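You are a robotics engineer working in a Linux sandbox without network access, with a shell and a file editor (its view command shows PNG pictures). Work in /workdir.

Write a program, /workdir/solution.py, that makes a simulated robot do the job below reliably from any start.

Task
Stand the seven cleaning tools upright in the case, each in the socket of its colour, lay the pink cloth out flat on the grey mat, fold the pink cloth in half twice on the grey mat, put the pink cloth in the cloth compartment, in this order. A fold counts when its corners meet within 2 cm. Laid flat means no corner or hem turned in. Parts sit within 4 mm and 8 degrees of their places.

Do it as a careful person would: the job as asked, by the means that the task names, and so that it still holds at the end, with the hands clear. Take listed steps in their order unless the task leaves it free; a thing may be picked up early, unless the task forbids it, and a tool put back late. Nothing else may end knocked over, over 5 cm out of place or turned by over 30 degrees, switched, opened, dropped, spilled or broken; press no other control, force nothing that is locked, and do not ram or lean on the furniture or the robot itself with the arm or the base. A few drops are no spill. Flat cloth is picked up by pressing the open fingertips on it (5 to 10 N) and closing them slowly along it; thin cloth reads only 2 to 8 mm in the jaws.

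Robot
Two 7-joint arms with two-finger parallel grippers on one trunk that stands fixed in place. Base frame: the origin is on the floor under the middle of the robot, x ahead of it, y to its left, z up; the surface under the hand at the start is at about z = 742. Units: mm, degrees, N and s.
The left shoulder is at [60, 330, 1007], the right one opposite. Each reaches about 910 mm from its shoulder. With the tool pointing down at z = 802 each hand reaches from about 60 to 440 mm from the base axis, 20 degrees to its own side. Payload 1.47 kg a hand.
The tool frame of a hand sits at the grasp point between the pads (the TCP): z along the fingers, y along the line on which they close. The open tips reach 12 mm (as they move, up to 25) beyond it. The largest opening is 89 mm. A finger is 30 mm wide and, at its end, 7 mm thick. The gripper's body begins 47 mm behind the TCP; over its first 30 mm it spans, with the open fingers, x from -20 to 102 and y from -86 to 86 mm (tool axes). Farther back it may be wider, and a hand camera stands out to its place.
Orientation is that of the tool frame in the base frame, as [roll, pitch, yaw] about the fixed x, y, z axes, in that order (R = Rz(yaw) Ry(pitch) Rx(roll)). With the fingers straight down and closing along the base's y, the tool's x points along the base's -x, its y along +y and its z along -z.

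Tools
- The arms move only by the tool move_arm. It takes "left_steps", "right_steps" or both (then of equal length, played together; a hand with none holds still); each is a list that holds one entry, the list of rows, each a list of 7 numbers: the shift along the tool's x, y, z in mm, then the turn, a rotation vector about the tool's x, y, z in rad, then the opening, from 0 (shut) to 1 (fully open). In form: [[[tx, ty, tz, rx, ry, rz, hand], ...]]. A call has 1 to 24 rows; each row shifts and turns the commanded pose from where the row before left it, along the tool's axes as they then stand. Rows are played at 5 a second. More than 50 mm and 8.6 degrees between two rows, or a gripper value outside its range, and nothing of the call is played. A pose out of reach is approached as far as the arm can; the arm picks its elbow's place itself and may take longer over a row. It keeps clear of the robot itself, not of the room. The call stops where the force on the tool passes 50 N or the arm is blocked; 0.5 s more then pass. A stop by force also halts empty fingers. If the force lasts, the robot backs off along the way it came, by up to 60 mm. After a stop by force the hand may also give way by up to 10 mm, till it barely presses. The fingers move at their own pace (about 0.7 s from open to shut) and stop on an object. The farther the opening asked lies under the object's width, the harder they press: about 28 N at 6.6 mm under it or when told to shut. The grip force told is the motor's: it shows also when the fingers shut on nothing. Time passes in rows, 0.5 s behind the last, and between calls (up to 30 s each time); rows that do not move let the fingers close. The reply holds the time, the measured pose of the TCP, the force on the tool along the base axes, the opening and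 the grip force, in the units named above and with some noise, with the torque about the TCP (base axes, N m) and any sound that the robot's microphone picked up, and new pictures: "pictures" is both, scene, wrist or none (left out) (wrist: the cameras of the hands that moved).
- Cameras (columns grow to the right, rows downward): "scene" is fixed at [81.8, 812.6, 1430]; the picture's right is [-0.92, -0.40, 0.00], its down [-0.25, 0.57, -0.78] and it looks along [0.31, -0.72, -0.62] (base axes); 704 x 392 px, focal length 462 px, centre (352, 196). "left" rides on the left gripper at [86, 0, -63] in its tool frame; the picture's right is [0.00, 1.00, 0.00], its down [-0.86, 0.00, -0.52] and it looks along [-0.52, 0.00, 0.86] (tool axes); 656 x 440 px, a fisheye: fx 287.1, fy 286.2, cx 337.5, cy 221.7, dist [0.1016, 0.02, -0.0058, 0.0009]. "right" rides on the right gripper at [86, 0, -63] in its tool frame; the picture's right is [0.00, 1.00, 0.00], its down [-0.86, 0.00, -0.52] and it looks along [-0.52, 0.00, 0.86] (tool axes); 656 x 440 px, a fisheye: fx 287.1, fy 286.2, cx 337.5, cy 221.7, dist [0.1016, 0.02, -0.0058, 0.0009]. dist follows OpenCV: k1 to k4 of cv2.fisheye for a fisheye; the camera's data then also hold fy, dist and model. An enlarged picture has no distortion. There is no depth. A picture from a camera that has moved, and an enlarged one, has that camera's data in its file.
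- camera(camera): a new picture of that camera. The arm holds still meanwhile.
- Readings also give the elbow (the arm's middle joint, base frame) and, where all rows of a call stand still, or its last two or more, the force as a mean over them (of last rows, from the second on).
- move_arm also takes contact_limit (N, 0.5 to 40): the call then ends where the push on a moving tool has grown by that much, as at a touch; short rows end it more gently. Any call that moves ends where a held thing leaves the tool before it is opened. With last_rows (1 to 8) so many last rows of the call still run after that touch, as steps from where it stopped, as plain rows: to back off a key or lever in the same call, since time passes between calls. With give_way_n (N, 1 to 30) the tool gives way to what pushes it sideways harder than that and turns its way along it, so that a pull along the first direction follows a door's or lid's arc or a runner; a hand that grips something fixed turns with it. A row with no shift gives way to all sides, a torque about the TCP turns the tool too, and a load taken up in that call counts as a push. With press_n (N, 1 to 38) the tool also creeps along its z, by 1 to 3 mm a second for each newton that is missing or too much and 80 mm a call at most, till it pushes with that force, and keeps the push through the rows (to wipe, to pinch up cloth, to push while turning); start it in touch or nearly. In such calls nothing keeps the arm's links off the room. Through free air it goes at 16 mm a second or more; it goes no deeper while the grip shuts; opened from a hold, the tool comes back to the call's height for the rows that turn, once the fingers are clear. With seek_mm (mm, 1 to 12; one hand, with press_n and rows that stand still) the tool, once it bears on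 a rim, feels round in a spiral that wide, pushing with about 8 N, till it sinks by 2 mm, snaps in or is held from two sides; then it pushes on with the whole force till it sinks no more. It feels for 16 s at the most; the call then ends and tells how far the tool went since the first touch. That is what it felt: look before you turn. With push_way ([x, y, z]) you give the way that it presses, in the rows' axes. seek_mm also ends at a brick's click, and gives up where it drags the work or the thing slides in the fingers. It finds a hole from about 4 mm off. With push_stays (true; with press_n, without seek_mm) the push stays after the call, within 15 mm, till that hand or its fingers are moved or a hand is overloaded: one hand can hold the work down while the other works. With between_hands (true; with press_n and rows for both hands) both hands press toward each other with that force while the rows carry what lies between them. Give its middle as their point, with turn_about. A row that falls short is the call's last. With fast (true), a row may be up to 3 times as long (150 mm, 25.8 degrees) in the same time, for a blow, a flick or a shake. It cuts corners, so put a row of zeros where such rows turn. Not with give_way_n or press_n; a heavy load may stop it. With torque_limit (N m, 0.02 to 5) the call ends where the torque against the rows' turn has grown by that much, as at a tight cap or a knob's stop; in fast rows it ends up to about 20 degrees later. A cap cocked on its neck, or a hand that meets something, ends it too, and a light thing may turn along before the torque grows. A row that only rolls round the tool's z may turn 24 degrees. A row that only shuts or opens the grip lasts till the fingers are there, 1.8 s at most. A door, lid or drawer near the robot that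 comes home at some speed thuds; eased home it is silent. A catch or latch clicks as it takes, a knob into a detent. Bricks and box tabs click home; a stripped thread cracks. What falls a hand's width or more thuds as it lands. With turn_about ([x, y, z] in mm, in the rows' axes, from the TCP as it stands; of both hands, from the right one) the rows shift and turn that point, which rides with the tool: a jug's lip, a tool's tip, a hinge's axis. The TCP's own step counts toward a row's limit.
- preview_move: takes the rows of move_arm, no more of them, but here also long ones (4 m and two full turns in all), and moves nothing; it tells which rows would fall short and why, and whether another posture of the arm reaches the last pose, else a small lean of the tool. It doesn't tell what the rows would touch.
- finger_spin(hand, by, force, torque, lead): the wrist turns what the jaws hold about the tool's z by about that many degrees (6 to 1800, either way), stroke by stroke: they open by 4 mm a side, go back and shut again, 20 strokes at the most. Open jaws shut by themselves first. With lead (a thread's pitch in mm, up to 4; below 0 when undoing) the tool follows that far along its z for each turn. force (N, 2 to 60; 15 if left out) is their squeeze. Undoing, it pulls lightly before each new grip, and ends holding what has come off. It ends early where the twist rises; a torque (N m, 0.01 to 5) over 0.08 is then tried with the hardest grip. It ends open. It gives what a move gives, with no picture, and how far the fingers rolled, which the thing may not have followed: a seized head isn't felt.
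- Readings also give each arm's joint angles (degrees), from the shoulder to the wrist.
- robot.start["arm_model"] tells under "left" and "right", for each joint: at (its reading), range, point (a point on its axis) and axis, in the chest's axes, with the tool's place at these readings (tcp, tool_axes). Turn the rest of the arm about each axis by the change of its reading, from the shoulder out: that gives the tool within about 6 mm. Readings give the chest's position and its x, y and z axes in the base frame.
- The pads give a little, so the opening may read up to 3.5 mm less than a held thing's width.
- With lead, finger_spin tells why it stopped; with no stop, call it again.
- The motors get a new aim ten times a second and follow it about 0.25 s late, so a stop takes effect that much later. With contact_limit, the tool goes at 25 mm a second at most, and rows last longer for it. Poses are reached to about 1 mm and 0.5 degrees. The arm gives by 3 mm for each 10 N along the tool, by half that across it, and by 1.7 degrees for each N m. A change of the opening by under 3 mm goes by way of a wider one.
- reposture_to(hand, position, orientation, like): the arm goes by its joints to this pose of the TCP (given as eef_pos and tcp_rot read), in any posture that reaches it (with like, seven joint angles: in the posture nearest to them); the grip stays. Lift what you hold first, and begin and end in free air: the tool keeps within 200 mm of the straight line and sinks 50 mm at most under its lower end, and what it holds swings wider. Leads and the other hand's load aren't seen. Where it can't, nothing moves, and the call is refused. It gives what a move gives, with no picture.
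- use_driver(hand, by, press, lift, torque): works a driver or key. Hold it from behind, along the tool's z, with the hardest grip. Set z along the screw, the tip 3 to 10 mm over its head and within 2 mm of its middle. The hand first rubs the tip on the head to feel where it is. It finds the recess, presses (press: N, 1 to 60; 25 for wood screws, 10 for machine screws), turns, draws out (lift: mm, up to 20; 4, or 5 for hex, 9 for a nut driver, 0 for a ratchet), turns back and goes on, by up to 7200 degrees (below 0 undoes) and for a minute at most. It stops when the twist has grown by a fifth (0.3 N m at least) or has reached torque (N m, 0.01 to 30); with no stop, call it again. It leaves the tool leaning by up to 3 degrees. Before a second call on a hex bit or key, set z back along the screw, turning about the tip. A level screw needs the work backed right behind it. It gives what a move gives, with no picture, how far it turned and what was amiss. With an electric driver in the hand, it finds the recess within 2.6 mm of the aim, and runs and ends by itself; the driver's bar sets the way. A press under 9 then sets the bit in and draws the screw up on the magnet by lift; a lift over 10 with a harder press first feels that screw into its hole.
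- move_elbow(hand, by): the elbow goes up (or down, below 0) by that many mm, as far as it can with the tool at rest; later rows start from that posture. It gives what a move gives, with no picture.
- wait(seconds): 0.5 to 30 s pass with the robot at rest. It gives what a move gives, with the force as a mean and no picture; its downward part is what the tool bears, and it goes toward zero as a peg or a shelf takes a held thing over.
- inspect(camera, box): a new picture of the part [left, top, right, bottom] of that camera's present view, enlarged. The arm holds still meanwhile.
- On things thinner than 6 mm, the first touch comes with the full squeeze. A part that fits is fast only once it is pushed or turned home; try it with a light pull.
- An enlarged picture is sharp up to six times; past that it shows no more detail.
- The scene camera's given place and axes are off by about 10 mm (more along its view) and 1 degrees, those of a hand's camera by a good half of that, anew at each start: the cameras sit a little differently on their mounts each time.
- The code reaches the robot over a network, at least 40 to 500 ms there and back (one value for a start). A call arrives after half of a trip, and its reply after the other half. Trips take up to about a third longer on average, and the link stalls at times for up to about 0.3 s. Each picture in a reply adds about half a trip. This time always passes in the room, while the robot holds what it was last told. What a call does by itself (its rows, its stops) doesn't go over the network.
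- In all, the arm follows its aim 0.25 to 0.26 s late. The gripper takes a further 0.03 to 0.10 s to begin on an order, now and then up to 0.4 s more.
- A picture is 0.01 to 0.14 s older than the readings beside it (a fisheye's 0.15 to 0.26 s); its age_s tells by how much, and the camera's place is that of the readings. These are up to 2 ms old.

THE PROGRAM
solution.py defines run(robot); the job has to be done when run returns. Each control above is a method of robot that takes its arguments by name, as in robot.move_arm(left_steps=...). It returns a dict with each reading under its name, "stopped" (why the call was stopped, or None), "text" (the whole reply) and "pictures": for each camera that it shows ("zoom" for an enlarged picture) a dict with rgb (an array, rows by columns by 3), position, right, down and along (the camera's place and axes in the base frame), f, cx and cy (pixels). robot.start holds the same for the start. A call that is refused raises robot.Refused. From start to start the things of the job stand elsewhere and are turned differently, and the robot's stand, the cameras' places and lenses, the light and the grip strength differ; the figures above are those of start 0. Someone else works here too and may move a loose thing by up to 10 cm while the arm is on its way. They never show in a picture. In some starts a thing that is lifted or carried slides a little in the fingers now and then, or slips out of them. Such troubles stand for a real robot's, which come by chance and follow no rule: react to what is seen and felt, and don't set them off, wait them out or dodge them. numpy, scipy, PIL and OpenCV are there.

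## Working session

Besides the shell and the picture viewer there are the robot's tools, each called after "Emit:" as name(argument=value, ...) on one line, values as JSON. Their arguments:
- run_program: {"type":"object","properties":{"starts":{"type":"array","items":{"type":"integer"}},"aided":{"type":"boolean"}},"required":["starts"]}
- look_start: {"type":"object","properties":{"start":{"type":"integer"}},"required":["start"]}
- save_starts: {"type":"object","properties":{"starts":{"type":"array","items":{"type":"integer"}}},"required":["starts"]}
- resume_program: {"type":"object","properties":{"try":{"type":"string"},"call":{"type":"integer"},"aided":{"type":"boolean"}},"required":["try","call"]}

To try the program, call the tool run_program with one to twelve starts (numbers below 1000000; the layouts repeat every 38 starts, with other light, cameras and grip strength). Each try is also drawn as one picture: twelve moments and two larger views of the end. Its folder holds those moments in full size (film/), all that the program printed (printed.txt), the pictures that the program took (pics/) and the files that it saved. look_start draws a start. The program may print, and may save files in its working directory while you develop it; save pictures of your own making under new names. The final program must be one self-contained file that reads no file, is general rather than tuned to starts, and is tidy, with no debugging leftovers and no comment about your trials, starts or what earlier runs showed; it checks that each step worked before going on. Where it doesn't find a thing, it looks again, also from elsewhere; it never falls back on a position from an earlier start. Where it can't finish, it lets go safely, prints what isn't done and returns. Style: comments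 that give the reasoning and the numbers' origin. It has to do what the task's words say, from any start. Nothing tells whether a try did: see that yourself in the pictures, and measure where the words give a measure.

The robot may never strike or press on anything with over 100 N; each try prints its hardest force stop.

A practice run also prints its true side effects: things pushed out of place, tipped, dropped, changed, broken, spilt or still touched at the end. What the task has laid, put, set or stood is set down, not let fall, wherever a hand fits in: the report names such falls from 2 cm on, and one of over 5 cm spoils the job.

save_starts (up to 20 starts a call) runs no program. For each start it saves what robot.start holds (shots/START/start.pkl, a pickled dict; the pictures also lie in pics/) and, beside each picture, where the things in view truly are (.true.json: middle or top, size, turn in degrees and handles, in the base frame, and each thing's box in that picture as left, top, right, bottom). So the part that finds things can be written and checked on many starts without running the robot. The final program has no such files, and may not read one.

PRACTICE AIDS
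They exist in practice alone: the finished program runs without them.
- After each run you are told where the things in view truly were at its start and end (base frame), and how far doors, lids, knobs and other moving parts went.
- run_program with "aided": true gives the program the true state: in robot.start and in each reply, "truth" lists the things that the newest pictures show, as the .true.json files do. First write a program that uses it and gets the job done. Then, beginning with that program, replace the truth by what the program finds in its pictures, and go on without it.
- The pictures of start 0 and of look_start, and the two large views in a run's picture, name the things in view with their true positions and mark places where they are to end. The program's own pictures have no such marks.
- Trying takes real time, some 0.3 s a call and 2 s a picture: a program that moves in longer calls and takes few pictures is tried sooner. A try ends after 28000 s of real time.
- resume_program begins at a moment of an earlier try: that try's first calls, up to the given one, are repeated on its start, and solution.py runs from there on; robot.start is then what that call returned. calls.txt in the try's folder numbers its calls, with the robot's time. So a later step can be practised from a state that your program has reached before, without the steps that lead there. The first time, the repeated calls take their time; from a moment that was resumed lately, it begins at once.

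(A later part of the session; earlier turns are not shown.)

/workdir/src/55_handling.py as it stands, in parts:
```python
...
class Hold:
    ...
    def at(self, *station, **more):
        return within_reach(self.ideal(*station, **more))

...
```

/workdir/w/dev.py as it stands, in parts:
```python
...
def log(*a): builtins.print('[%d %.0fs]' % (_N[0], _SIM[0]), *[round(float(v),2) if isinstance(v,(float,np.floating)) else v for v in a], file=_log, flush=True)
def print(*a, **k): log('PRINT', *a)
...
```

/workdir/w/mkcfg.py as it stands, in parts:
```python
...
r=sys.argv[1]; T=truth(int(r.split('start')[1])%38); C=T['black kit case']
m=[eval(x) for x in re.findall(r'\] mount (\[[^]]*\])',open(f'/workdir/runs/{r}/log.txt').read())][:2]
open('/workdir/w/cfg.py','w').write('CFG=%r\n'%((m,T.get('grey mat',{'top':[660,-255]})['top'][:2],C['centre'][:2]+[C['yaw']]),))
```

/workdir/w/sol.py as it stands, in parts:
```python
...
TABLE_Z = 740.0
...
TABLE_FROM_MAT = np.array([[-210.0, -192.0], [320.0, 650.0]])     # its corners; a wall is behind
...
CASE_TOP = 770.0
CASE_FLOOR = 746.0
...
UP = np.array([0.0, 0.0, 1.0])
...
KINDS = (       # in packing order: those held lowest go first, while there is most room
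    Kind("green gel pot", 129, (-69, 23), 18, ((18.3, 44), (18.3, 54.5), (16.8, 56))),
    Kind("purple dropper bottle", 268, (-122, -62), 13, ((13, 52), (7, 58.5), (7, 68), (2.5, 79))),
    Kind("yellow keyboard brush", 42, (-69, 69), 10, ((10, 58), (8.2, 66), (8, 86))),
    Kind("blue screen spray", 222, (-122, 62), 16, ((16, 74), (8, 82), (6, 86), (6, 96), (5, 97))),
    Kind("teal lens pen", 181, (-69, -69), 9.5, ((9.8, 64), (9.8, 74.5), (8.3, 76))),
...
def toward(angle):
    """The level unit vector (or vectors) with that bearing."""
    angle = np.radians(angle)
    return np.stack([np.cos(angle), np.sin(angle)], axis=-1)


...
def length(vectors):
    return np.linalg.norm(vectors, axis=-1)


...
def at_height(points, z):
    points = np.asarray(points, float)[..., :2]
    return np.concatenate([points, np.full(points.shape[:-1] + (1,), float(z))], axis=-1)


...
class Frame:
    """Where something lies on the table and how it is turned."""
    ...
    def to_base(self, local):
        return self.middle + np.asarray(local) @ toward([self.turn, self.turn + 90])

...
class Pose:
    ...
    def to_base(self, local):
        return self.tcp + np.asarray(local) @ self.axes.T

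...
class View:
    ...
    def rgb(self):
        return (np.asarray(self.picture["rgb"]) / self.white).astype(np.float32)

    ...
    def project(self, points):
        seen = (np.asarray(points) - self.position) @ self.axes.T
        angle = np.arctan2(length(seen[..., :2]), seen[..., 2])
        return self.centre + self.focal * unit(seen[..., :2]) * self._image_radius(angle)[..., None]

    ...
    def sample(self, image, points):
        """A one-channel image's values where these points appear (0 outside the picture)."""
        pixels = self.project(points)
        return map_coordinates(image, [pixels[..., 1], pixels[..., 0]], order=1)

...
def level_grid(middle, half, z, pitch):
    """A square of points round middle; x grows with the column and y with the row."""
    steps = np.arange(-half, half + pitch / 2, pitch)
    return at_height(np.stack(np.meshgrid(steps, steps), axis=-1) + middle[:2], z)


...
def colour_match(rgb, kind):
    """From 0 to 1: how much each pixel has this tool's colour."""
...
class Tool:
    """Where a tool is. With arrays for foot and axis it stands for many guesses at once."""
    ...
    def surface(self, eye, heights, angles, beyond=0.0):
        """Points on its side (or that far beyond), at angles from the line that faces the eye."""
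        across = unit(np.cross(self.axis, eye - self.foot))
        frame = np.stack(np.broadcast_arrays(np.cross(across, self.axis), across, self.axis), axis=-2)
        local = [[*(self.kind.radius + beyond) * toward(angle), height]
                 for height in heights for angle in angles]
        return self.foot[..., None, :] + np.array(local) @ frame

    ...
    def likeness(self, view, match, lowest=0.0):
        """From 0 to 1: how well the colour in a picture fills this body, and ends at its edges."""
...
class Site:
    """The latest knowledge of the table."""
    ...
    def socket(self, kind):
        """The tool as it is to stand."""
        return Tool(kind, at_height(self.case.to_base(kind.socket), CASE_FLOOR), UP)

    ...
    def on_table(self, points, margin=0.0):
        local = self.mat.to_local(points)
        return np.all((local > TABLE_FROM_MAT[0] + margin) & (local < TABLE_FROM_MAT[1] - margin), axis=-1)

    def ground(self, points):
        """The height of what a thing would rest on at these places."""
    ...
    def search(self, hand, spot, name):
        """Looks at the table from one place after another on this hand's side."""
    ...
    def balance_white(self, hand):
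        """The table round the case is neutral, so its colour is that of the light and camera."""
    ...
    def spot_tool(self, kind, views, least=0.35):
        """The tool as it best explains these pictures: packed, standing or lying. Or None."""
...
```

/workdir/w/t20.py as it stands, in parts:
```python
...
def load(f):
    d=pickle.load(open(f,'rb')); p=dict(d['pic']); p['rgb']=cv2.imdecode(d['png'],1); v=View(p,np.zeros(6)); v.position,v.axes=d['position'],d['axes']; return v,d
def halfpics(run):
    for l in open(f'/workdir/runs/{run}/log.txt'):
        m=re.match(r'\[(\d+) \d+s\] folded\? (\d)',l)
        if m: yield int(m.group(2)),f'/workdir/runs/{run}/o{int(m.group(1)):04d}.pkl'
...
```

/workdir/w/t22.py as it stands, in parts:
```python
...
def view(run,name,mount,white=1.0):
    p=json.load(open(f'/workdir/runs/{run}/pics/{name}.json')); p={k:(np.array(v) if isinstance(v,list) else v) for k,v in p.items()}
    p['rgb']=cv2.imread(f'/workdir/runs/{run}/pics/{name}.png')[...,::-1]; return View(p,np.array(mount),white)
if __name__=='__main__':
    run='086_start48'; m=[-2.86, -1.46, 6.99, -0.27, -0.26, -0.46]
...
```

```bash
cd /workdir; cat src/55_handling.py; cat src/20_rig.py
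```

```text
# ------------------------------------------------------------------------------------------
# Pinching cloth up, carrying it and laying it down
# ------------------------------------------------------------------------------------------
PINCH_GAP = 45.0    # from a narrower start, the pleat is too low to be held
FOLD_GAP = 58.0     # a taller pleat comes more evenly from both sides
HOVER = 55.0
PRESS, DRAW, TOUCH = 8.0, 5.0, 3.0      # N, to pinch the cloth, to slide it and to feel the ground
THINNEST = 0.7      # the fingers read under 0.3 mm on nothing and over 1 mm on cloth


def together(poses, rise=0.0, **options):
    """One leg of a move for several hands; a hand whose pose is None stays where it is."""
    return {hand: hand.to(pose and pose + rise * UP, **options)[hand] for hand, pose in poses.items()}


def within_reach(poses):
    """These poses, each leaning as much more or less as its arm needs."""
    return {hand: hand.raised(pose, 0) for hand, pose in poses.items()}


def shortfall(poses):
    """By how many degrees in all the hands would miss the leans of these poses."""
    return sum(length(pose.lean - poses[hand].lean) for hand, pose in within_reach(poses).items())


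def arm_clearance(poses, gap):
    """The room between the two hands and arms (55 mm in radius, elbows up) at these poses."""
    shapes = []
    for hand, pose in poses.items():
        back = pose.to_local(hand.shoulder)
        wrist = pose.to_base(at_height(WRIST_ASIDE * unit(back[:2]), -WRIST_BACK))
        span, out = length(wrist - hand.shoulder), unit(wrist - hand.shoulder)
        along = (UPPER_ARM ** 2 - FOREARM ** 2 + span ** 2) / (2 * span)
        elbow = hand.shoulder + along * out + np.sqrt(max(UPPER_ARM ** 2 - along ** 2, 0)) * unit(UP - out[2] * out)
        links = np.r_[np.linspace(pose.to_base(-WRIST_BACK * UP), wrist, 4), np.linspace(wrist, elbow, 14)]
        shapes.append([(pose.to_base(hand_points(hand, gap)[::3]), 0), (links, 55)])
    return min(cKDTree(a).query(b)[0].min() - radius_a - radius_b
               for (a, radius_a), (b, radius_b) in itertools.product(*shapes))


def pleat_poses(edge, tilts):
    """(cost, pose) for the ways to pinch a pleat into an edge, closing along it. Tilted inward,
    the fingers stand on their outer corners, just within the edge; otherwise on the inner ones."""
    for (rank, tilt), side in itertools.product(enumerate(tilts), (1, -1)):
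        corner, inside = (-15, 6) if tilt > 0 else (15, 26 + tilt / 3)
        yield rank, Pose.putting(np.array([side * corner, 0, finger_reach(PINCH_GAP)]),
                                 at_height(edge.to_base((inside, 0)), MAT_Z),
                                 edge.turn + 90 - 90 * side, tilt * toward(edge.turn))


@dataclass(frozen=True)
class Hold:
    """The hands' poses on the cloth, with a frame between them whose x points to where the
    cloth is to trail from them, and the share of a path's lean that there is room for."""
    frame: Frame
    poses: dict
    leaning: float = 1.0

    def moved(self, frame):
        """The same hold in another frame, which it gets to by the shorter turn."""
        frame = Frame(frame.middle, wrap(frame.turn, self.frame.turn))
        return Hold(frame, {hand: pose.moved_with(self.frame, frame) for hand, pose in self.poses.items()}, self.leaning)

    def ideal(self, frame, back=0.0, height=0.0, lean=0.0):
        """The poses when the hold is back short of another frame and that much higher, with
        the fingers leaning toward the trailing cloth."""
        poses, turning = {}, swing(self.leaning * lean * toward(frame.turn)).as_matrix()
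        for hand, pose in self.moved(frame).poses.items():
            tip, axes = pose.to_base(TIP) + at_height(back * toward(frame.turn), height), turning @ pose.axes
            poses[hand] = Pose.with_axes(tip - axes @ TIP, axes, pose.yaw)
            # One hand alone can turn the other way round instead.
            if len(self.poses) > 1 and abs(pose.yaw - hand.heading(tip)) > WRIST_TURN:
                raise Setback(f"the {hand.name} wrist can't turn that far")
        return poses

    def at(self, *station, **more):
        return within_reach(self.ideal(*station, **more))

    @property
    def present(self):
        """Where the frame of a one-handed hold has been taken to by now."""
        (hand, pose), = self.poses.items()
        start, now = (Frame(each.to_base(TIP)[:2], each.yaw) for each in (pose, hand.pose))
        return Frame(now.to_base(start.to_local(self.frame.middle)), self.frame.turn + now.turn - start.turn)

    @property
    def width(self):
        return length(np.subtract(*(pose.to_base(TIP)[:2] for pose in self.poses.values())))

    def widened(self, by):
        """The same hold with each hand that much further from the middle."""
        middle = np.mean([pose.to_base(TIP) for pose in self.poses.values()], axis=0)
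        return replace(self, poses={hand: pose + by * unit(at_height(pose.to_base(TIP) - middle, 0))
                                    for hand, pose in self.poses.items()})


class Handler:
    """The motions that all work on the cloth is made of."""

    def __init__(self, site):
        self.site, self.rig = site, site.rig

    # -------------------------------------------------------------------------- planning
    def crowding(self, poses, gap=0.0):
        """0 where the hands have ample room at these poses, and infinite where they have none."""
        for hand, pose in poses.items():
            if (not hand.reaches(pose) or abs(wrap(pose.yaw - hand.heading(pose.tcp))) > WRIST_TURN - 14
                    or self.site.clearance((pose + 6 * UP).to_base(hand_points(hand, gap))) < 5):
                return np.inf
        room = arm_clearance(poses, gap) if len(poses) > 1 else np.inf
        return max(40 - room, 0) / 10 if room > 15 else np.inf

    def pinches(self, options, gap=FOLD_GAP):
        """(cost, poses) for the combinations of each hand's options that there is room for."""
        usable = [[(cost, hand, Pose(pose.tcp, wrap(pose.yaw, hand.heading(pose.tcp)), pose.lean)) for cost, pose in choices
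                   if self.holding(hand) or self.site.on_table(pose.to_base(TIP), 15) and hand.reaches(pose + 50 * UP)
                   and self.crowding({hand: pose}, gap) == 0][:6]
                  for hand, choices in options.items()]
        for combination in itertools.product(*usable):
            poses = {hand: pose for _, hand, pose in combination}
            cost = sum(cost + (wrap(pose.yaw - hand.heading(pose.tcp)) / 170) ** 4 for cost, hand, pose in combination)
            cost += self.crowding(poses, gap)
            if len(poses) > 1 and arm_clearance({hand: pose + (0 if self.holding(hand) else HOVER) * UP
                                                 for hand, pose in poses.items()}, gap) < 5:
                continue
            if cost < np.inf:
                yield cost, poses

    def place(self, turn, shape, stations, shift=(0, 0)):
        """The cost and the best frame with that turn for laying down a shape: on the mat, still
        well within it after a shift, and with each hand's stations in its easy reach. All of
        these are given in that frame."""
        mat, turned = self.site.mat, Frame(np.zeros(2), turn)
        middles = level_grid(mat.middle, 190, 0, 5).reshape(-1, 1, 3)[..., :2]
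        laid, shifted = (mat.to_local(middles + turned.to_base(points)) for points in (shape, np.add(shape, shift)))
        cost = ((np.maximum(np.abs(laid) + 15 - MAT_SIZE / 2, 0) / 4) ** 2
                + (np.maximum(np.abs(shifted) + 35 - MAT_SIZE / 2, 0) / 25) ** 2).sum(axis=(1, 2))
        cost += length(shifted.mean(axis=1)) / 300
        for hand, points in stations.items():
            distance = length(middles + turned.to_base(points) - hand.shoulder[:2])
            cost += ((np.maximum(distance - 660, 0) / 50) ** 2 + (np.maximum(310 - distance, 0) / 25) ** 2).sum(axis=1)
        return cost.min(), Frame(middles[np.argmin(cost), 0], turn)

    def choose(self, plans, path, purpose):
        """Hold and goal of the best (cost, hold, goal), counting the room along the path too."""
        least, best = np.inf, None
        plans = [(cost + 4 * (1 - leaning), replace(hold, leaning=leaning), goal)
                 for cost, hold, goal in plans for leaning in (1, 0.6, 0.2)]
        for cost, hold, goal in sorted(plans, key=lambda plan: plan[0]):
            if cost >= least:
                break
            with suppress(Setback):
                cost += max(self.crowding(hold.at(goal, *station)) for station in (path[0], *path[-2:]))
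                if cost < least:
                    least, best = cost, (hold, goal)
        if best is None:
            raise NoRoom(f"there is no room to {purpose}")
        return best

    # -------------------------------------------------------------------------- moving
    def holding(self, hand):
        return hand.asked_gap < 1 and hand.gap > THINNEST

    def check_hold(self, hands):
        if not all(self.holding(hand) for hand in hands):
            raise Slipped("the cloth is not between the fingers")

    def hover(self, hold, outline, gap=PINCH_GAP):
        """Brings the open hands over their places and makes sure that the cloth is still there."""
        hands = [hand for hand in self.rig.hands if hand in hold.poses and not self.holding(hand)]
        for hand in self.rig.hands:
            if hand not in hold.poses and not self.holding(hand):
                self.rig.rest(hand)
        # The hand that is over the mat goes first, and each comes in from its own side.
        for hand in sorted(hands, key=lambda hand: length(hand.tip[:2] - outline.middle)):
            self.site.travel(hand, hold.widened(15).at(hold.frame, height=HOVER + 15)[hand], gap)
        self.rig.settle()
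        if len(hands) == len(hold.poses) and not outline.still_in(hands[-1].look()):
            raise Setback("the cloth is no longer where it was")
        return {hand: hold.poses[hand] for hand in hands}

    def press(self, poses, force):
        self.rig.move(together(poses, 30, stride=20), together(poses, 15, stride=15))
        self.rig.move(together(poses, 5, stride=10))
        self.rig.move(together(dict.fromkeys(poses), rows=8), press_n=force)

    def pinch(self, poses, slide=None):
        """Presses, closes the fingers slowly and lifts a little. With slide, the fingers come
        down that far short of their places and get there along the ground."""
        rig = self.rig
        if slide is None:
            self.press(poses, PRESS)
        else:
            self.press({hand: pose + -slide for hand, pose in poses.items()}, TOUCH)
            rig.move(together({hand: hand.pose + slide for hand in poses}, stride=5), press_n=TOUCH)
            rig.move(together(dict.fromkeys(poses), rows=4), press_n=PRESS)
        for _ in range(6):
            # Cloth that buckles away between the closing fingers is reported as lost.
            with suppress(Slipped):
                rig.move(together(dict.fromkeys(poses), gap=0, rows=10), together(dict.fromkeys(poses), rows=2), press_n=PRESS)
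                break
            for hand in poses:
                hand.asked_gap = hand.gap
        closed = {hand: hand.pose for hand in poses}
        rig.move(together(closed, 10, stride=5), together(closed, 30, stride=15))
        self.check_hold(poses)

    def hoist(self, hold, goal, back, height, over):
        """Lifts the cloth till it hangs, moving over it by that much so as not to drag it, and
        takes it to where laying it down begins."""
        start, end = hold.frame.to_base((over, 0)), goal.to_base((back, 0))
        frames = [Frame(start + share * (end - start), hold.frame.turn + share * (goal.turn - hold.frame.turn))
                  for share in np.linspace(0, 1, 6 if len(hold.poses) > 1 else 2)]
        self.rig.move(together(hold.at(hold.frame, over / 2, height / 2), stride=25),
                      *(together(hold.at(frame, 0, height), stride=25) for frame in frames))
        self.check_hold(hold.poses)

    def stretch(self, hold, goal, back, height):
        """Moves the hands apart till the cloth between them is taut, and eases it a little."""
        if not self.rig.move(together(hold.widened(45).at(goal, back, height), stride=4), contact_limit=2):
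            raise Slipped("the cloth did not come taut")
        taut = Hold(goal, {hand: hand.pose for hand in hold.poses})
        hold = hold.widened((taut.width - hold.width - 4) / 2)
        self.rig.move(together(hold.at(goal, back, height)))
        return hold

    def lay(self, hold, goal, path):
        """Lets the cloth come to rest, then draws it down along the path."""
        rig = self.rig
        rig.move(together(hold.at(goal, *path[0]), stride=25), together(dict.fromkeys(hold.poses), rows=3))
        rig.move(*(together(hold.at(goal, *station), stride=np.clip(before[1] / 8, 10, 25))
                   for before, station in zip(path, path[1:])))
        self.check_hold(hold.poses)

    def release(self, hands):
        """Opens the fingers a little and rises. Leaning fingers first draw out sideways, or the
        lower one would lift the cloth again."""
        poses, drawn = {hand: hand.pose + 6 * UP for hand in hands}, {}
        for hand, pose in poses.items():
            across = unit(at_height(pose.axes[:, 1], 0))
            drawn[hand] = hand.raised(pose + -75 * (pose.axes[:, 2] @ across) * across, 4)
        self.rig.move(together(poses, gap=20, rows=3), together(drawn, stride=10))
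        self.rig.move(together({hand: hand.raised(pose, 80) for hand, pose in drawn.items()}, stride=25))

    def draw(self, hands, frame, ahead, apart):
        """Draws the cloth that trails from the frame along under the pressing fingers, which
        also move apart, and takes the hands off it."""
        def present():
            return Hold(frame, {hand: hand.pose for hand in hands})

        self.rig.move(together(present().widened(apart).at(frame, -ahead), stride=6), press_n=DRAW)
        self.rig.move(together(present().at(frame, height=20), stride=10), together(present().at(frame, height=95)))


# ------------------------------------------------------------------------------------------
# The robot
# ------------------------------------------------------------------------------------------
OPEN = 89.0
STRIDE = 48.0       # mm and degrees per row, just under the limits of move_arm
SWING = 8.3
ROWS_PER_CALL = 24
TIP = np.array([0.0, 0.0, 25.0])    # between the fingertips of a hand opened by up to 40 mm
# From the arm model: the last bend lies 247 mm behind the TCP and 76 mm off the tool's axis,
# and gets at most 649 mm from the shoulder. Near that end the arm is slow, so less is used.
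WRIST_BACK, WRIST_ASIDE, ARM_LENGTH = 247.0, 76.0, 636.0
UPPER_ARM, FOREARM, ARM_FOLDED = 297.0, 352.0, 200.0
NEAREST = 250.0         # the hand meets its own arm when it comes much nearer to the shoulder
WRIST_TURN = 160.0      # the last joint turns 175 degrees either way; the elbow's swing uses some
EASY_POSTURE = [-20, -27, 0, 130, 0, 75, 0]     # elbow up, wrist mid-range


class Hand:
    """One arm with its gripper and camera."""

    def __init__(self, rig, name, side):
        self.rig, self.name, self.side = rig, name, side
        self.shoulder = np.array([60.0, 330.0 * side, 1007.0])
        self.asked_gap = OPEN
        self.mount, self.white = np.zeros(6), np.ones(3)
        view = View(rig.robot.start["pictures"][name], self.mount)
        self.camera_at = self.pose.to_local(view.position)
        self.camera_axes = view.axes @ self.pose.axes

    def reading(self, name):
        return self.rig.reply[f"{self.name}_{name}"]

    @property
    def gap(self):
        return self.reading("finger_gap")

    @property
    def pose(self):
        tcp = np.array(self.reading("eef_pos"), float)
        axes = Rotation.from_euler("xyz", self.reading("tcp_rot"), degrees=True).as_matrix()
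        # The last joint tells how far the wrist is wound up from the arm's own direction.
        wound = self.heading(tcp) + self.side * self.reading("joint angles")[6]
        return Pose.with_axes(tcp, axes, wound)

    @property
    def tip(self):
        return self.pose.to_base(TIP)

    @property
    def rest_pose(self):
        """High, near and on its own side: out of the other hand's way and view."""
        return Pose(np.array([360.0, 500.0 * self.side, 1030.0]), 25.0 * self.side)

    def heading(self, point):
        return bearing(point[:2] - self.shoulder[:2])

    def reaches(self, pose, spare=0.0):
        back = pose.to_local(self.shoulder) + WRIST_BACK * UP
        span = np.hypot(back[2], length(back[:2]) - WRIST_ASIDE)
        wound = abs(wrap(pose.yaw - self.heading(pose.tcp)))
        # With the hand in line with the forearm the wrist would have to flip, so keep it bent.
        # The raised elbow makes the forearm up to 62 degrees steeper than the arm as a whole.
        bend = (np.degrees(np.arctan2(length(back[:2]) - WRIST_ASIDE, -back[2]))
                - np.interp(span, [200, 400, 600, 650], [62, 55, 28, 10]))
        clear = length((pose.to_base(-120 * UP) - self.shoulder)[:2]) >= NEAREST
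        return ARM_FOLDED <= span <= ARM_LENGTH - spare and wound <= WRIST_TURN and bend >= 12 and clear

    def to(self, pose=None, gap=None, stride=STRIDE, rows=1):
        """One leg of a move. Those of the two hands are played together when joined by |."""
        return {self: (pose, gap, stride, rows)}

    def tip_pose(self, point, yaw, lean=(0.0, 0.0)):
        """The fingertips at point, with a lean as near to this one as the arm allows."""
        for extra in sorted(range(-45, 91, 3), key=abs):
            pose = Pose.putting(TIP, point, yaw, lean + extra * toward(self.heading(point)))
            if self.reaches(pose):
                return pose
        raise Setback(f"the {self.name} hand can't reach {np.round(point)}")

    def raised(self, pose, by):
        """That pose higher up, leaning out further if the arm needs it."""
        return self.tip_pose(pose.to_base(TIP) + by * UP, pose.yaw, pose.lean)

    def view_pose(self, target, distance, slant=0.0, twist=0.0, above=14.0, aside=0.0):
        """A pose whose camera sees target from that distance, from slant degrees off the
        vertical on the shoulder's side (or as near to that as the arm gets) and aside to the right.
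        The target shows above the picture's middle, since the fingers fill the lower part."""
        heading = self.heading(target)
        sight = np.array([0, -np.sin(np.radians(above)), np.cos(np.radians(above))]) @ self.camera_axes
        upright = Pose(target, heading + twist).axes @ sight
        own_lean = np.degrees(np.arccos(-upright[2])) * unit(upright[:2])
        for further, angle in itertools.product((0, 50, 100, 150, 200),
                                                sorted(range(-36, 57, 4), key=lambda a: abs(a - slant))):
            pose = Pose.putting(self.camera_at + (distance + further) * sight, target, heading + twist,
                                angle * toward(heading) + aside * toward(heading + 90) - own_lean)
            if self.reaches(pose, spare=10):
                return pose
        raise Setback(f"the {self.name} hand can't get a view of {np.round(target)}")

    def look(self):
        return View(self.rig.robot.camera(camera=self.name)["pictures"][self.name], self.mount, self.white)

    def look_closely(self, points):
        """An enlarged picture that takes in these points, as far as they are in view."""
        pose = self.pose
        right, down, along = self.camera_axes @ pose.axes.T
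        whole = View(dict(self.rig.robot.start["pictures"][self.name], right=right, down=down,
                          along=along, position=pose.to_base(self.camera_at)), self.mount)
        pixels = whole.project(points).reshape(-1, 2)
        low = np.clip(pixels.min(axis=0) - 4, 0, whole.size - 40)
        high = np.clip(pixels.max(axis=0) + 4, low + 39, whole.size - 1)
        reply = self.rig.robot.inspect(camera=self.name, box=[int(v) for v in (*low, *high)])
        return View(reply["pictures"]["zoom"], self.mount, self.white)


class Rig:
    """Turns poses into the robot's rows and keeps its latest readings."""

    def __init__(self, robot):
        self.robot = robot
        self.reply = robot.start
        self.left, self.right = self.hands = Hand(self, "left", 1), Hand(self, "right", -1)

    def other(self, hand):
        return self.right if hand is self.left else self.left

    def _rows(self, legs):
        """Rows for each hand that takes part, and the pose that each row ends in."""
        hands = [hand for hand in self.hands if any(hand in leg for leg in legs)]
        states = {hand: [np.r_[hand.pose.tcp, hand.pose.yaw, hand.pose.lean, hand.asked_gap]]
                  for hand in hands}
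        for leg in legs:
            ends = {hand: states[hand][-1].copy() for hand in hands}
            count = 1
            for hand, (pose, gap, stride, rows) in leg.items():
                if pose is not None:
                    ends[hand][:6] = *pose.tcp, wrap(pose.yaw, hand.heading(pose.tcp)), *pose.lean
                if gap is not None:
                    ends[hand][6] = gap
                change = ends[hand] - states[hand][-1]
                count = max(count, rows, length(change[:3]) / stride,
                            (abs(change[3]) + length(change[4:6])) / SWING)
            for hand in hands:
                states[hand] += list(np.linspace(states[hand][-1], ends[hand], int(np.ceil(count)) + 1)[1:])
        rows, poses = {}, {}
        for hand in hands:
            path = [Pose(state[:3], state[3], state[4:6]) for state in states[hand]]
            rows[hand] = [np.r_[a.to_local(b.tcp), Rotation.from_matrix(a.axes.T @ b.axes).as_rotvec(),
                                np.clip(state[6] / OPEN, 0, 1)].round(6).tolist()
                          for a, b, state in zip(path, path[1:], states[hand][1:])]
            poses[hand] = path[1:]
        return rows, poses

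    def _raise_elbows(self, legs):
        """Move by move an elbow sags outward. Reaching out from there would wind the shoulder
        up to its stop, so the elbow is raised before a long move."""
        for hand in self.hands:
            goals = [leg[hand][0] for leg in legs if hand in leg and leg[hand][0]]
            lift, roll = np.radians(hand.reading("joint angles")[1:3])
            sag = np.degrees(np.arcsin(abs(np.sin(lift) * np.sin(roll))))
            wound_up = lift < 0 and np.cos(roll) < 0
            if sag > 20 and not wound_up and any(length(goal.tcp - hand.pose.tcp) > 100 for goal in goals):
                self.reply = self.robot.move_elbow(hand=hand.name, by=200)

    def move(self, *legs, **options):
        """Plays the legs. Returns whether a touch (contact_limit) ended them early; any other
        early end is a Setback."""
        if not options:
            self._raise_elbows(legs)
        rows, poses = self._rows(legs)
        count = len(next(iter(rows.values())))
        # Rows go on from the commanded pose, which a loaded arm misses by up to 1 mm per N.
        leeway = {hand: 15 + length(np.array(hand.reading("force"))) for hand in rows}
        for first in range(0, count, ROWS_PER_CALL):
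            last = min(first + ROWS_PER_CALL, count)
            steps = {f"{hand.name}_steps": [rows[hand][first:last]] for hand in rows}
            self.reply = self.robot.move_arm(**steps, **options)
            stopped = self.reply["stopped"]
            if stopped and ("as much as was asked" in stopped or "seek_mm" in options):
                return True
            if stopped:
                raise (Slipped if "left the tool" in stopped else Setback)(stopped)
            for hand in rows:
                # A row out of reach ends a call without a stop. Pressing moves the hand too.
                if "press_n" not in options and length(hand.pose.tcp - poses[hand][last - 1].tcp) > leeway[hand]:
                    raise FellShort(f"the {hand.name} arm fell short")
                hand.asked_gap = rows[hand][last - 1][6] * OPEN
        return False

    def settle(self):
        """The arm lags by 0.25 s and a picture is as old again, so wait before measuring."""
        self.reply = self.robot.wait(seconds=0.5)

    def rest(self, hand):
        """Takes an empty hand up and aside, and undoes any twist that its arm has gathered."""
        pose = hand.rest_pose
        if hand.pose.tcp[2] < 940:
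            with suppress(FellShort):       # the other arm may be overhead
                self.move(hand.to(hand.raised(hand.pose, 950 - hand.pose.tcp[2])))
        twist = np.abs(np.subtract(hand.reading("joint angles"), EASY_POSTURE))[[0, 2, 4, 6]]
        if np.any(twist > [120, 90, 70, 130]):
            angles = Rotation.from_matrix(pose.axes).as_euler("xyz", degrees=True)
            self.reply = self.robot.reposture_to(hand=hand.name, position=pose.tcp.tolist(),
                                                 orientation=angles.tolist(), like=EASY_POSTURE)
        if length(hand.pose.tcp - pose.tcp) > 20 or hand.asked_gap < OPEN - 1:
            self.move(hand.to(pose, OPEN))
```

```bash
cd /workdir; cut -c1-220 runs/087_start69/printed.txt | head -70; ls runs/087_start69/pics | grep png | head -30
```

```text
000_left.png
000_right.png
000_scene.png
006_left.png
010_left.png
011_zoom.png
015_zoom.png
019_zoom.png
023_zoom.png
028_zoom.png
033_right.png
034_zoom.png
038_zoom.png
042_zoom.png
046_zoom.png
049_right.png
054_zoom.png
058_left.png
061_left.png
065_left.png
068_left.png
073_left.png
074_zoom.png
085_zoom.png
086_zoom.png
098_left.png
099_zoom.png
109_zoom.png
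110_zoom.png
123_left.png
```

```bash
cd /workdir; sed -n 60,135p src/10_base.py; grep -n "def likeness" -A22 src/*.py | cut -d- -f3- | head -40
```

```text
KINDS = (       # in packing order: those held lowest go first, while there is most room
    Kind("green gel pot", 129, (-69, 23), 18, ((18.3, 44), (18.3, 54.5), (16.8, 56))),
    Kind("purple dropper bottle", 268, (-122, -62), 13, ((13, 52), (7, 58.5), (7, 68), (2.5, 79))),
    Kind("yellow keyboard brush", 42, (-69, 69), 10, ((10, 58), (8.2, 66), (8, 86))),
    Kind("blue screen spray", 222, (-122, 62), 16, ((16, 74), (8, 82), (6, 86), (6, 96), (5, 97))),
    Kind("teal lens pen", 181, (-69, -69), 9.5, ((9.8, 64), (9.8, 74.5), (8.3, 76))),
    Kind("orange swab tube", 19, (-69, -26), 12, ((12.3, 72), (12.3, 82.5), (10.8, 84))),
    Kind("red air duster", 2, (-122, 0), 17, ((17, 82), (8, 90), (6, 94), (6, 104), (5, 105))),
)


class Setback(Exception):
    """A step did not go as planned; its caller makes things safe, looks and tries again."""


class FellShort(Setback):
    """An arm could not get to its pose, or was held off by the other one."""


class NoRoom(Setback):
    """No way to do a step has both room and reach; nothing has moved yet."""


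class Astray(Setback):
    """The cloth has to be brought back to the middle of the mat."""


class Slipped(Setback):
    """What a hand held has left it."""


# ------------------------------------------------------------------------------------------
# Geometry
# ------------------------------------------------------------------------------------------
def toward(angle):
    """The level unit vector (or vectors) with that bearing."""
    angle = np.radians(angle)
    return np.stack([np.cos(angle), np.sin(angle)], axis=-1)


def bearing(vector):
    return float(np.degrees(np.arctan2(vector[1], vector[0])))


def wrap(angle, middle=0.0, period=360.0):
    """The equivalent angle nearest to middle."""
    return (angle - middle + period / 2) % period - period / 2 + middle


def length(vectors):
    return np.linalg.norm(vectors, axis=-1)


def unit(vectors):
    return vectors / np.maximum(np.linalg.norm(vectors, axis=-1, keepdims=True), 1e-9)


def at_height(points, z):
    points = np.asarray(points, float)[..., :2]
    return np.concatenate([points, np.full(points.shape[:-1] + (1,), float(z))], axis=-1)


def swing(lean):
    """The rotation that swings what hangs down out along a level vector, by its length in degrees."""
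    return Rotation.from_rotvec([lean[1], -lean[0], 0], degrees=True)


def outside(*excess):
    """The distance from a box or cylinder, given by how much a point exceeds each extent."""
    excess = np.array(excess)
    return np.linalg.norm(np.maximum(excess, 0), axis=0) + np.minimum(excess.max(axis=0), 0)


@dataclass(frozen=True)
src/32_toolsee.py:52:    def likeness(self, view, match, lowest=0.0):
        """From 0 to 1: how well the colour in a picture fills this body, and ends at its edges."""
        body, eye = self.kind.body, view.position
        heights = np.linspace(lowest + 5, body - 5, 6)

        def colour(*where):
            return view.sample(match, self.surface(eye, *where)).mean(axis=-1)

        spill = (2 * colour(heights, (-90, 90), 4) + colour([lowest - 9], (-25, 0, 25), 4)
                 + colour([self.kind.height - 4], [0], -self.kind.radius)) / 4
        # Seen from its end, the side is too narrow to tell anything.
        side_on = length(np.cross(unit(eye - self.at(body / 2)), self.axis))
        return np.maximum(colour(heights, (-45, 0, 45)) - 1.5 * spill, 0) * np.clip(side_on / 0.15 - 1, 0, 1)

    def edges(self, eye):
        """Points on the edges that the eye sees, and for each a direction along its edge."""
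        rims = ((self.kind.radius, 1.0), *self.kind.rims)
        aside = length(np.cross(eye - self.foot, self.axis))
        points, further = [], []
        for (radius, height), (next_radius, next_height) in zip(rims, (*rims[1:], (0, 0))):
            beyond = radius - self.kind.radius
            arc = np.linspace(-70, 70, 15) if next_radius else np.arange(0, 360, 15)
            points.append(self.surface(eye, [height], arc, beyond))
```

```bash
cd /workdir; ls runs/087_start69; cat w/js.sh; cut -c1-200 runs/087_start69/log.txt 2>/dev/null | head -60
```

```text
calls.txt
film
film.png
h0565.pkl
h0565.png
log.txt
o0198.pkl
o0198.png
o0202.pkl
o0202.png
o0228.pkl
o0228.png
o0248.pkl
o0248.png
o0271.pkl
o0271.png
o0288.pkl
o0288.png
o0305.pkl
o0305.png
o0322.pkl
o0322.png
o0339.pkl
o0339.png
o0352.pkl
o0352.png
o0368.pkl
o0368.png
o0372.pkl
o0372.png
o0406.pkl
o0406.png
o0410.pkl
o0410.png
o0437.pkl
o0437.png
o0456.pkl
o0456.png
o0477.pkl
o0477.png
o0494.pkl
o0494.png
o0526.pkl
o0526.png
o0541.pkl
o0541.png
o0588.pkl
o0588.png
pics
printed.txt
s0567.png
solution.py
t0531.png
#!/bin/bash
# js.sh NNN 'extra regex' : one compact block per try
cd /workdir; date
for d in runs/$1*; do echo "== ${d#runs/}"; grep -E "PRINT|FOLDED|STOWED|TIME|Trace|Error${2:+|$2}" $d/log.txt | sed -E 's/J\[[^]]*\]//g; s/np.float64//g; s/array//g; s/([0-9]\.[0-9]{2})[0-9]+/\1/g; s/([0-9]{2})\.[0-9]*/\1/g; s/\.0?([], ])/\1/g; s/ +/ /g; s/, /,/g; s/\[ /[/g; s/ \]/]/g; s/ [0-9]+s\]/]/; s/PRINT //; s/left/L/g; s/right/R/g' | cut -c1-${W:-150}; done
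[1 4s]   . re_to 0  3r R [ 359.6 -499.6 1030.3] F[-0.3 -0.4 -0.6] g88.6/0 J[-23 -26  -5 131  -2  75  -2]  
[2 8s]   . re_to 0  3r L [ 359.5  500.1 1030. ] F[ 0.4 -0.7 -0.3] g88.7/0 J[-23 -26  -5 132  -2  75  -2]  
[3 10s]   . e_arm 6  2r L [ 478.3  305.1 1054.2] F[ 0.6 -0.7  0. ] g88.7/0 J[ -7 -25   9 132   5  56  -4]  
[6 14s]   . e_arm 3  2r L [ 618.8  307.4 1058. ] F[ 0.2  0.5 -0.1] g88.7/0 J[ -8  -2  10 112   0  47   0]  
[10 21s]   . e_arm 15  3r L [668.8 251.9 957.6] F[0.  0.  0.8] g88.7/0 J[ 14  33   3  74 -24  80 110]  
[13 26s]   . e_arm 14  2r L [664.7 306.3 909. ] F[-0.2  0.1  0.3] g88.7/0 J[-17  28  23  92 -13  59   8]  
[16 31s]   . e_arm 14  2r L [674.8 360.2 957.6] F[0.  0.1 0.2] g88.7/0 J[-41  42  46  74  -6  76 -93]  
[19 34s]   . elbow 0  1r L [674.2 360.9 957.9] F[ 0.  -0.1  0. ] g88.7/0 J[ -26   35   22   74   11   77 -102]  
[20 38s]   . e_arm 14  3r L [558.3 328.4 985.5] F[-0.2  0.1 -0.1] g88.7/0 J[-22 -14  22 142  46  18 -60]  
[22 39s] mount [-9.69, 2.67, -0.11, -0.13, 0.55, 0.21] [666.7 406.5] 90.94 err [0.09, 0.07, 0.07, 0.09, 0.16] [7, 7, 7, 7, 7]
[23 43s]   . e_arm 11  2r L [ 359.9  500.5 1030.2] F[-0.5 -0.2 -0.1] g88.7/0 J[-51 -28  18 131   8  75 -13]  
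[24 47s]   . e_arm 16  5r R [ 566.2  204.5 1090.5] F[-0.1  0.2 -0.1] g88.6/1 J[ 26  27  28  80 -21  37  12]  
[28 52s]   . e_arm 12  15r R [ 605.1  175.5 1045.2] F[-0.2  1.  -0.4] g88.6/0 J[  3  46  56  70 -15  48 -72]  
[31 57s]   . e_arm 12  3r R [ 595.9  235.7 1001.5] F[0.3 1.3 0.3] g88.6/0 J[ 32  41  22  69 -22  38  12]  
[34 62s]   . e_arm 12  2r R [ 535.2  239.5 1044.1] F[-0.8  0.2  0.2] g88.6/0 J[ 58  34  -3  70 -31  50  94]  
[36 63s] mount [4.55, -0.81, -0.31, -0.37, 0.19, 0.13] [665.8 406.7] 90.84 err [0.08, 0.08, 0.06, 0.08] [7, 7, 7, 7]
[37 66s]   . e_arm 9  3r R [ 479.  -163.2 1055.1] F[ 0.1 -0.5  0. ] g88.6/0 J[ 37 -19 -13 127  -6  55   5]  
[40 72s]   . e_arm 8  3r R [ 359.9 -499.2 1029.8] F[0.  0.5 0.4] g88.6/0 J[ 11 -32 -32 131 -16  78  12]  
[41 74s]   . e_arm 7  2r L [ 614.5  311.9 1056.8] F[-0.7 -0.4  0.5] g88.7/0 J[-36  -3  38 113   2  47  -1]  
[43 75s]   case True 7 [666.9 406.7] 90.95
[44 77s]   . e_arm 4  1r L [ 593.6  427.1 1061.4] F[-0.6  1.  -0.1] g88.7/0 J[-44  10  37  93  -6  74   4]  
[47 80s]   . e_arm 4  1r L [ 521.4  274.3 1061.5] F[0.7 0.  1.3] g88.7/0 J[-37  -9  41 110   6  72  -5]  
[50 83s]   . e_arm 4  1r L [ 593.8  123.8 1060.5] F[1.  0.7 0.3] g88.7/0 J[-18  20  49  84 -16  77  10]  
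[53 86s]   . e_arm 4  1r L [ 521.7  -26.2 1060.9] F[ 0.9 -0.1 -0.1] g88.7/0 J[ -3  25  54  81 -21  80  13]  
[55 88s]   spot green gel pot 4 [ 0.7 -0.8  0. ]
[55 88s]   spot purple dropper bottle 4 [-3.3 -2.8  0.5]
[55 88s]   spot yellow keyboard brush 4 [58.  36.6  6. ]
[55 88s]   spot blue screen spray 4 [-3.3 -2.8  0.5]
[55 88s]   spot teal lens pen 4 [1.7 1.2 0. ]
[55 88s]   spot orange swab tube 4 [-1.3 -1.8  0. ]
[55 88s]   spot red air duster 4 [1.7 0.2 0.5]
[55 88s] grip green gel pot l 0
[56 93s]   . e_arm 1  2r L [ 521.5  -26.1 1061.1] F[0.6 0.4 0.4] g88.7/0 J[ -4  25  54  81 -21  79  13]  
[57 96s]   . e_arm 13  3r L [443.3 424.5 841.2] F[ 0.4 -1.1  0.1] g46.4/0 J[-47  -2  33 142   2  40  -2]  
[60 97s]     fit [-0.3  0.5] 0.57 0.99
[60 97s]   refit green gel pot [-0.3  0.5  0. ] [ 0.5 -0.4  0. ]
[61 99s]   . e_arm 1  1r L [444.8 425.4 833. ] F[ 0.  -0.5 -1.1] g46.4/0 J[-47  -2  33 143   1  38  -1]  
[62 100s]   . e_arm 1  1r L [444.9 426.5 827. ] F[ 0.4 -1.3  0.3] g46.4/0 J[-47   0  33 143   0  38   0]  
[63 102s]   . e_arm 8 {'contact_limit': 4} 2r L [443.4 425.3 797.3] F[-0.3 -0.6 -0.2] g46.4/0 J[-46   5  32 144  -5  32   3]  
[64 104s]   . e_arm 4  2r L [443.7 425.4 797.6] F[-0.1  0.6 -1.2] g36.5/28 J[-46   5  32 144  -5  32   3]  
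[65 106s]   . e_arm 5  3r L [443.8 424.2 908.2] F[-0.7  0.7 -1.2] g36.5/27 J[-50 -12  35 138   9  52  -7]  
[66 109s]   . e_arm 8  2r L [645.  337.2 857.1] F[-0.2 -0.2 -0.4] g36.5/27 J[-31  34  37  97 -23  57  15]  
[68 110s]   case True 6 [666.9 406.2] 90.96
[69 110s]     fit [ 0.5  0.1 -0.1 -0.5] 0.68 1.0
[69 110s]   held green gel pot [ 0.2  0.1 -0.1]
[70 112s]   . e_arm 1  2r L [644.2 336.8 846.9] F[-0.2 -0.1 -1. ] g36.5/27 J[-31  34  36  97 -24  56  15]  
[71 113s]   . e_arm 1  1r L [644.8 337.3 840.3] F[-0.4  0.2 -1.3] g36.5/28 J[-31  35  36  98 -24  55  15]  
[72 114s]   . e_arm 1  1r L [644.1 336.5 833.5] F[-0.3 -0.2 -0.8] g36.5/28 J[-30  35  36  99 -25  54  16]  
[73 118s]   . e_arm 20 {'contact_limit': 4} 6r L [644.7 337.5 803.8] F[ 0.  -0.4  1.4] g36.5/28 J[-29  38  34  99 -26  50  16]  stopped in row 18 (left hand): the force on the tool changed by as much 
[73 118s] inserted green gel pot [0.4 0.6 0.4]
[74 120s]   . e_arm 3  1r L [644.7 337.5 803.8] F[-0.5 -0.2 -0.1] g46.4/0 J[-29  38  34  99 -26  50  16]  
[75 121s]   . e_arm 5  1r L [643.6 337.3 856.9] F[-0.8  0.1  0.3] g46.4/0 J[-31  33  36  98 -22  56  14]  
[75 121s] grip purple dropper bottle l 0
[76 123s]   . e_arm 1  1r L [644.  337.6 876.5] F[-0.5 -0.1  0.1] g46.4/0 J[-31  31  37  96 -21  59  13]  
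[77 125s]   . e_arm 7  2r L [453.5 188.1 864.1] F[ 0.8 -0.3 -0.1] g36.0/0 J[-32  -2  52 137   2  44  -1]  
[80 126s]     fit [4.3 2.8] 0.63 0.88
[80 126s]   refit purple dropper bottle [4.3 2.8 0. ] [ 1.  -0.1  0.5]
[81 128s]   . e_arm 1  1r L [458.8 190.1 856.7] F[0.  0.3 0.4] g36.0/0 J[-32   1  52 136  -1  43   0]  
[82 129s]   . e_arm 1  1r L [457.2 191.1 849.2] F[-0.1 -0.2  0.4] g36.0/0 J[-32   2  52 137  -2  42   1]  
[83 133s]   . e_arm 14 {'contact_limit': 4} 3r L [458.3 190.4 795.4] F[-0.6  0.1 -0.5] g36.0/0 J[-32  14  50 138 -19  34  13]  
```

```bash
cd /workdir; grep -n "yellow" runs/087_start69/log.txt | cut -c1-160; ls runs/087_start69/pics | grep png | grep -E "left|zoom" | sed -n 1,200p | tr '\n' ' ' | cut -c1-1500; cat > w/t23.py <<'E'
from t22 import *
run='087_start69'; m=[-9.69, 2.67, -0.11, -0.13, 0.55, 0.21]
s=Site.__new__(Site); s.tools={}; s.case=Frame(np.array([666.9,406.7]),90.95); s.mat=Frame(np.array([560.,-105]),0)
class H: 
    def look(s): return view(run,'010_left',m)
h=H(); s.balance_white(h); print(h.white)
names=[int(a) for a in sys.argv[1:]]
V=[view(run,f'{n:03d}_left',m,h.white) for n in names]; k=KINDS[2]; ims=[]
for v in V:
    M=colour_match(v.rgb,k); a=s.socket(k); b=Tool(k,np.array([541,300,TABLE_Z]),UP)
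    print(round(float(a.likeness(v,M,24)),2),round(float(b.likeness(v,M)),2))
    c=v.project((a.at(40)+b.at(40))/2); im=[cv2.resize(cv2.getRectSubPix(np.ascontiguousarray(x).astype('u1'),(110,110),tuple(map(float,c))),None,fx=3,fy=3) for x in (v.rgb[...,::-1].clip(0,255),np.dstack([M*255]*3))]
    for p in v.project(a.surface(v.position,np.linspace(29,53,6),(-45,0,45))): cv2.circle(im[1],tuple(((p-c)*3+165).astype(int).tolist()),1,(0,0,255),-1)
    ims.append(np.vstack(im))
cv2.imwrite('/workdir/w/a.png',np.hstack(ims))
print(s.spot_tool(k,V))
E
cd w; python3 t23.py 58 61 65 68
```

```text
27:[55 88s]   spot yellow keyboard brush 4 [58.  36.6  6. ]
169:[193 295s]   spot yellow keyboard brush 4 [58.  36.4  6. ]
538:[604 1111s]   spot yellow keyboard brush 4 [58.1 36.5  6. ]
000_left.png 006_left.png 010_left.png 011_zoom.png 015_zoom.png 019_zoom.png 023_zoom.png 028_zoom.png 034_zoom.png 038_zoom.png 042_zoom.png 046_zoom.png 054_zoom.png 058_left.png 061_left.png 065_left.png 068_left.png 073_left.png 074_zoom.png 085_zoom.png 086_zoom.png 098_left.png 099_zoom.png 109_zoom.png 110_zoom.png 123_left.png 124_zoom.png 133_zoom.png 134_zoom.png 146_left.png 147_zoom.png 156_zoom.png 157_zoom.png 168_left.png 169_zoom.png 178_zoom.png 179_zoom.png 191_left.png 192_zoom.png 201_zoom.png 202_zoom.png 214_zoom.png 217_left.png 221_left.png 224_left.png 227_left.png 233_zoom.png 237_zoom.png 240_zoom.png 243_zoom.png 248_zoom.png 265_zoom.png 287_left.png 288_zoom.png 313_zoom.png 331_zoom.png 349_zoom.png 367_zoom.png 385_zoom.png 399_zoom.png 404_left.png 416_zoom.png 420_zoom.png 423_zoom.png 426_zoom.png 430_zoom.png 456_zoom.png 460_zoom.png 463_zoom.png 466_zoom.png 470_zoom.png 488_zoom.png 507_left.png 508_zoom.png 531_zoom.png 548_zoom.png 581_zoom.png 596_zoom.png 600_zoom.png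 604_left.png 620_left.png 622_zoom.png 643_zoom.png 647_zoom.png 650_left.png 654_left.png 657_left.png 660_left.png 
[0.95921697 1.00654664 1.03431373]
0.19 0.84
0.0 0.03
0.54 0.6
0.45 0.74
Tool(kind=Kind(name='yellow keyboard brush', hue=42, socket=(-69, 69), radius=10, rims=((10, 58), (8.2, 66), (8, 86))), foot=array([599.05349533, 336.56547352, 746.        ]), axis=array([0., 0., 1.]), contrast=0.0)
```

View /workdir/w/a.png

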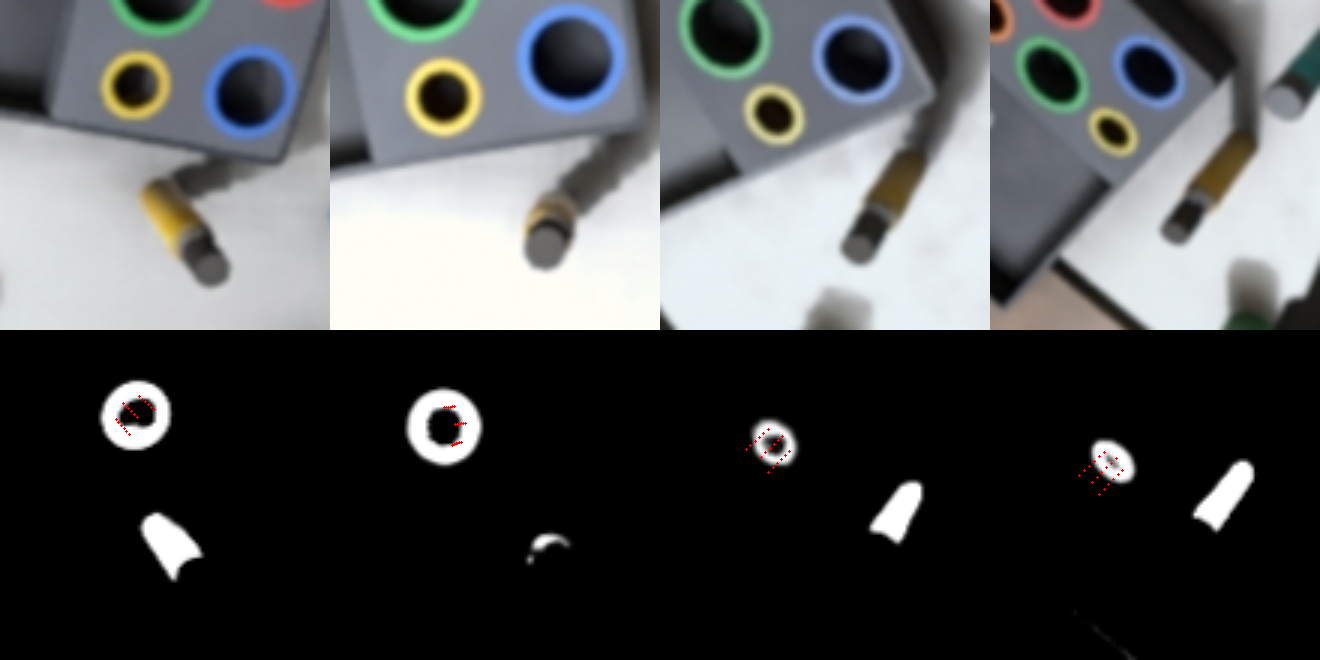

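```bash
cd /workdir; nproc; grep -h "mat " runs/087_start69/log.txt | head -3; cat > w/t24.py <<'E'
from t22 import *
import glob,os,pickle,multiprocessing as mp
def scores(self,kind,views):
    matches = [colour_match(view.rgb, kind) for view in views]
    def best_two(scores): return np.tensordot([0.4, 0.6], np.sort(scores, axis=0)[-2:], 1)
    def rated(foot, axis, lowest=0.0):
        foot, axis = (array.reshape(-1, 3) for array in np.broadcast_arrays(foot, axis))
        if not len(foot): return 0, None
        scores = best_two([Tool(kind, foot, axis).likeness(*seen, lowest) for seen in zip(views, matches)])
        return scores.max(), Tool(kind, foot[np.argmax(scores)], axis[np.argmax(scores)])
    def coloured(points): return points[best_two([view.sample(match, points) for view, match in zip(views, matches)]) > 0.5]
    places = level_grid(self.mat.to_base(TABLE_FROM_MAT.mean(axis=0)), 480, 0, 3.0).reshape(-1, 3)
    places = places[self.on_table(places, -30)]
    places[:, 2] = self.ground(places)
    level = at_height(toward(np.arange(0, 360, 12)), 0)
    low = 0.35 * kind.body
    packed = rated(self.socket(kind).foot + level_grid(np.zeros(2), 2, 0, 2.0), UP, CASE_TOP - CASE_FLOOR)
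    st = rated(coloured(places + low * UP) - low * UP, UP)
    ly = rated(coloured(places + kind.radius * UP)[:, None] - low * level, level)
    d=lambda t: -1 if t is None else float(length((t.at(low)-self.socket(kind).foot)[:2]))
    z=lambda t: -1 if t is None else float(self.ground(t.at(low)))
    return float(packed[0]),float(st[0]),d(st[1]),z(st[1]),float(ly[0]),d(ly[1]),z(ly[1])
def one(run):
    cv2.setNumThreads(1)
    try:
        L=open(f'/workdir/runs/{run}/log.txt').read()
        m=eval(re.search(r'mount (\[[^]]*\])',L).group(1))
        c=re.findall(r'case True 7 \[ ?([\d.]+) +([-\d.]+) *\] ([-\d.]+)',L)[0]
        n=int(run.split('start')[1])%38
        T=json.load(open(glob.glob(f'/workdir/shots/{n}/pics/*scene.true.json')[0]))
        T=T if isinstance(T,list) else T.get('things',T)
        mat=[t for t in T if 'mat' in t['name']][0]
        s=Site.__new__(Site); s.tools={}; s.case=Frame(np.array([float(c[0]),float(c[1])]),float(c[2])); s.mat=Frame(np.array((mat.get('middle') or mat.get('top'))[:2],float),0)
        P=sorted((int(f.split('_')[0]),f[:-4]) for f in os.listdir(f'/workdir/runs/{run}/pics') if f.endswith('png'))
        lefts=[p for i,p in P if 'left' in p and i>0]
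        z=[k for k,(i,p) in enumerate(P) if 'zoom' in p][0]
        class H:
            def look(s): return view(run,P[z-1][1],m)
        h=H(); h.white=np.ones(3); s.balance_white(h)
        out=[];k=z;seq=0
        while k<len(P)-3:
            if all('left' in P[k+j][1] for j in range(4)):
                V=[view(run,P[k+j][1],m,h.white) for j in range(4)]
                for kind in KINDS: out.append((run,seq,P[k][0],kind.name[:6],*scores(s,kind,V)))
                seq+=1
                while k<len(P) and 'left' in P[k][1]: k+=1
            k+=1
        return out
    except Exception as e:
        print(run,repr(e)); return []
if __name__=='__main__':
    runs=[os.path.basename(d) for r in sys.argv[1:] for d in glob.glob(f'/workdir/runs/{r}*')]
    with mp.Pool() as p: R=sum(p.map(one,runs),[])
    pickle.dump(R,open('/workdir/w/scores.pkl','wb')); print(len(R))
E
cd w; head -c 600 ../shots/3/pics/*scene.true.json; time OMP_NUM_THREADS=1 python3 t24.py 087_start69
```

```text
2
{"time_s": 0.0, "things": [{"name": "black kit case", "centre": [673.0, 315.0, 755.0], "size": [298.0, 188.0, 30.0], "yaw": 13.0, "tilt": 0, "foot_top_z": [740.0, 770.0], "box": [313, 129, 440, 192]}, {"name": "blue screen spray", "centre": [554.0, 65.0, 788.0], "size": [32.0, 32.0, 97.0], "yaw": 11.0, "tilt": 0, "foot_top_z": [740.0, 837.0], "box": [339, 188, 354, 228]}, {"name": "red air duster", "centre": [450.0, 151.0, 792.0], "size": [34.0, 34.0, 105.0], "yaw": -50.0, "tilt": 0, "foot_top_z": [740.0, 845.0], "box": [289, 169, 306, 211]}, {"name": "purple dropper bottle", "centre": [428.0,21
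real	0m7.218s
user	0m6.952s
sys	0m0.239s
```

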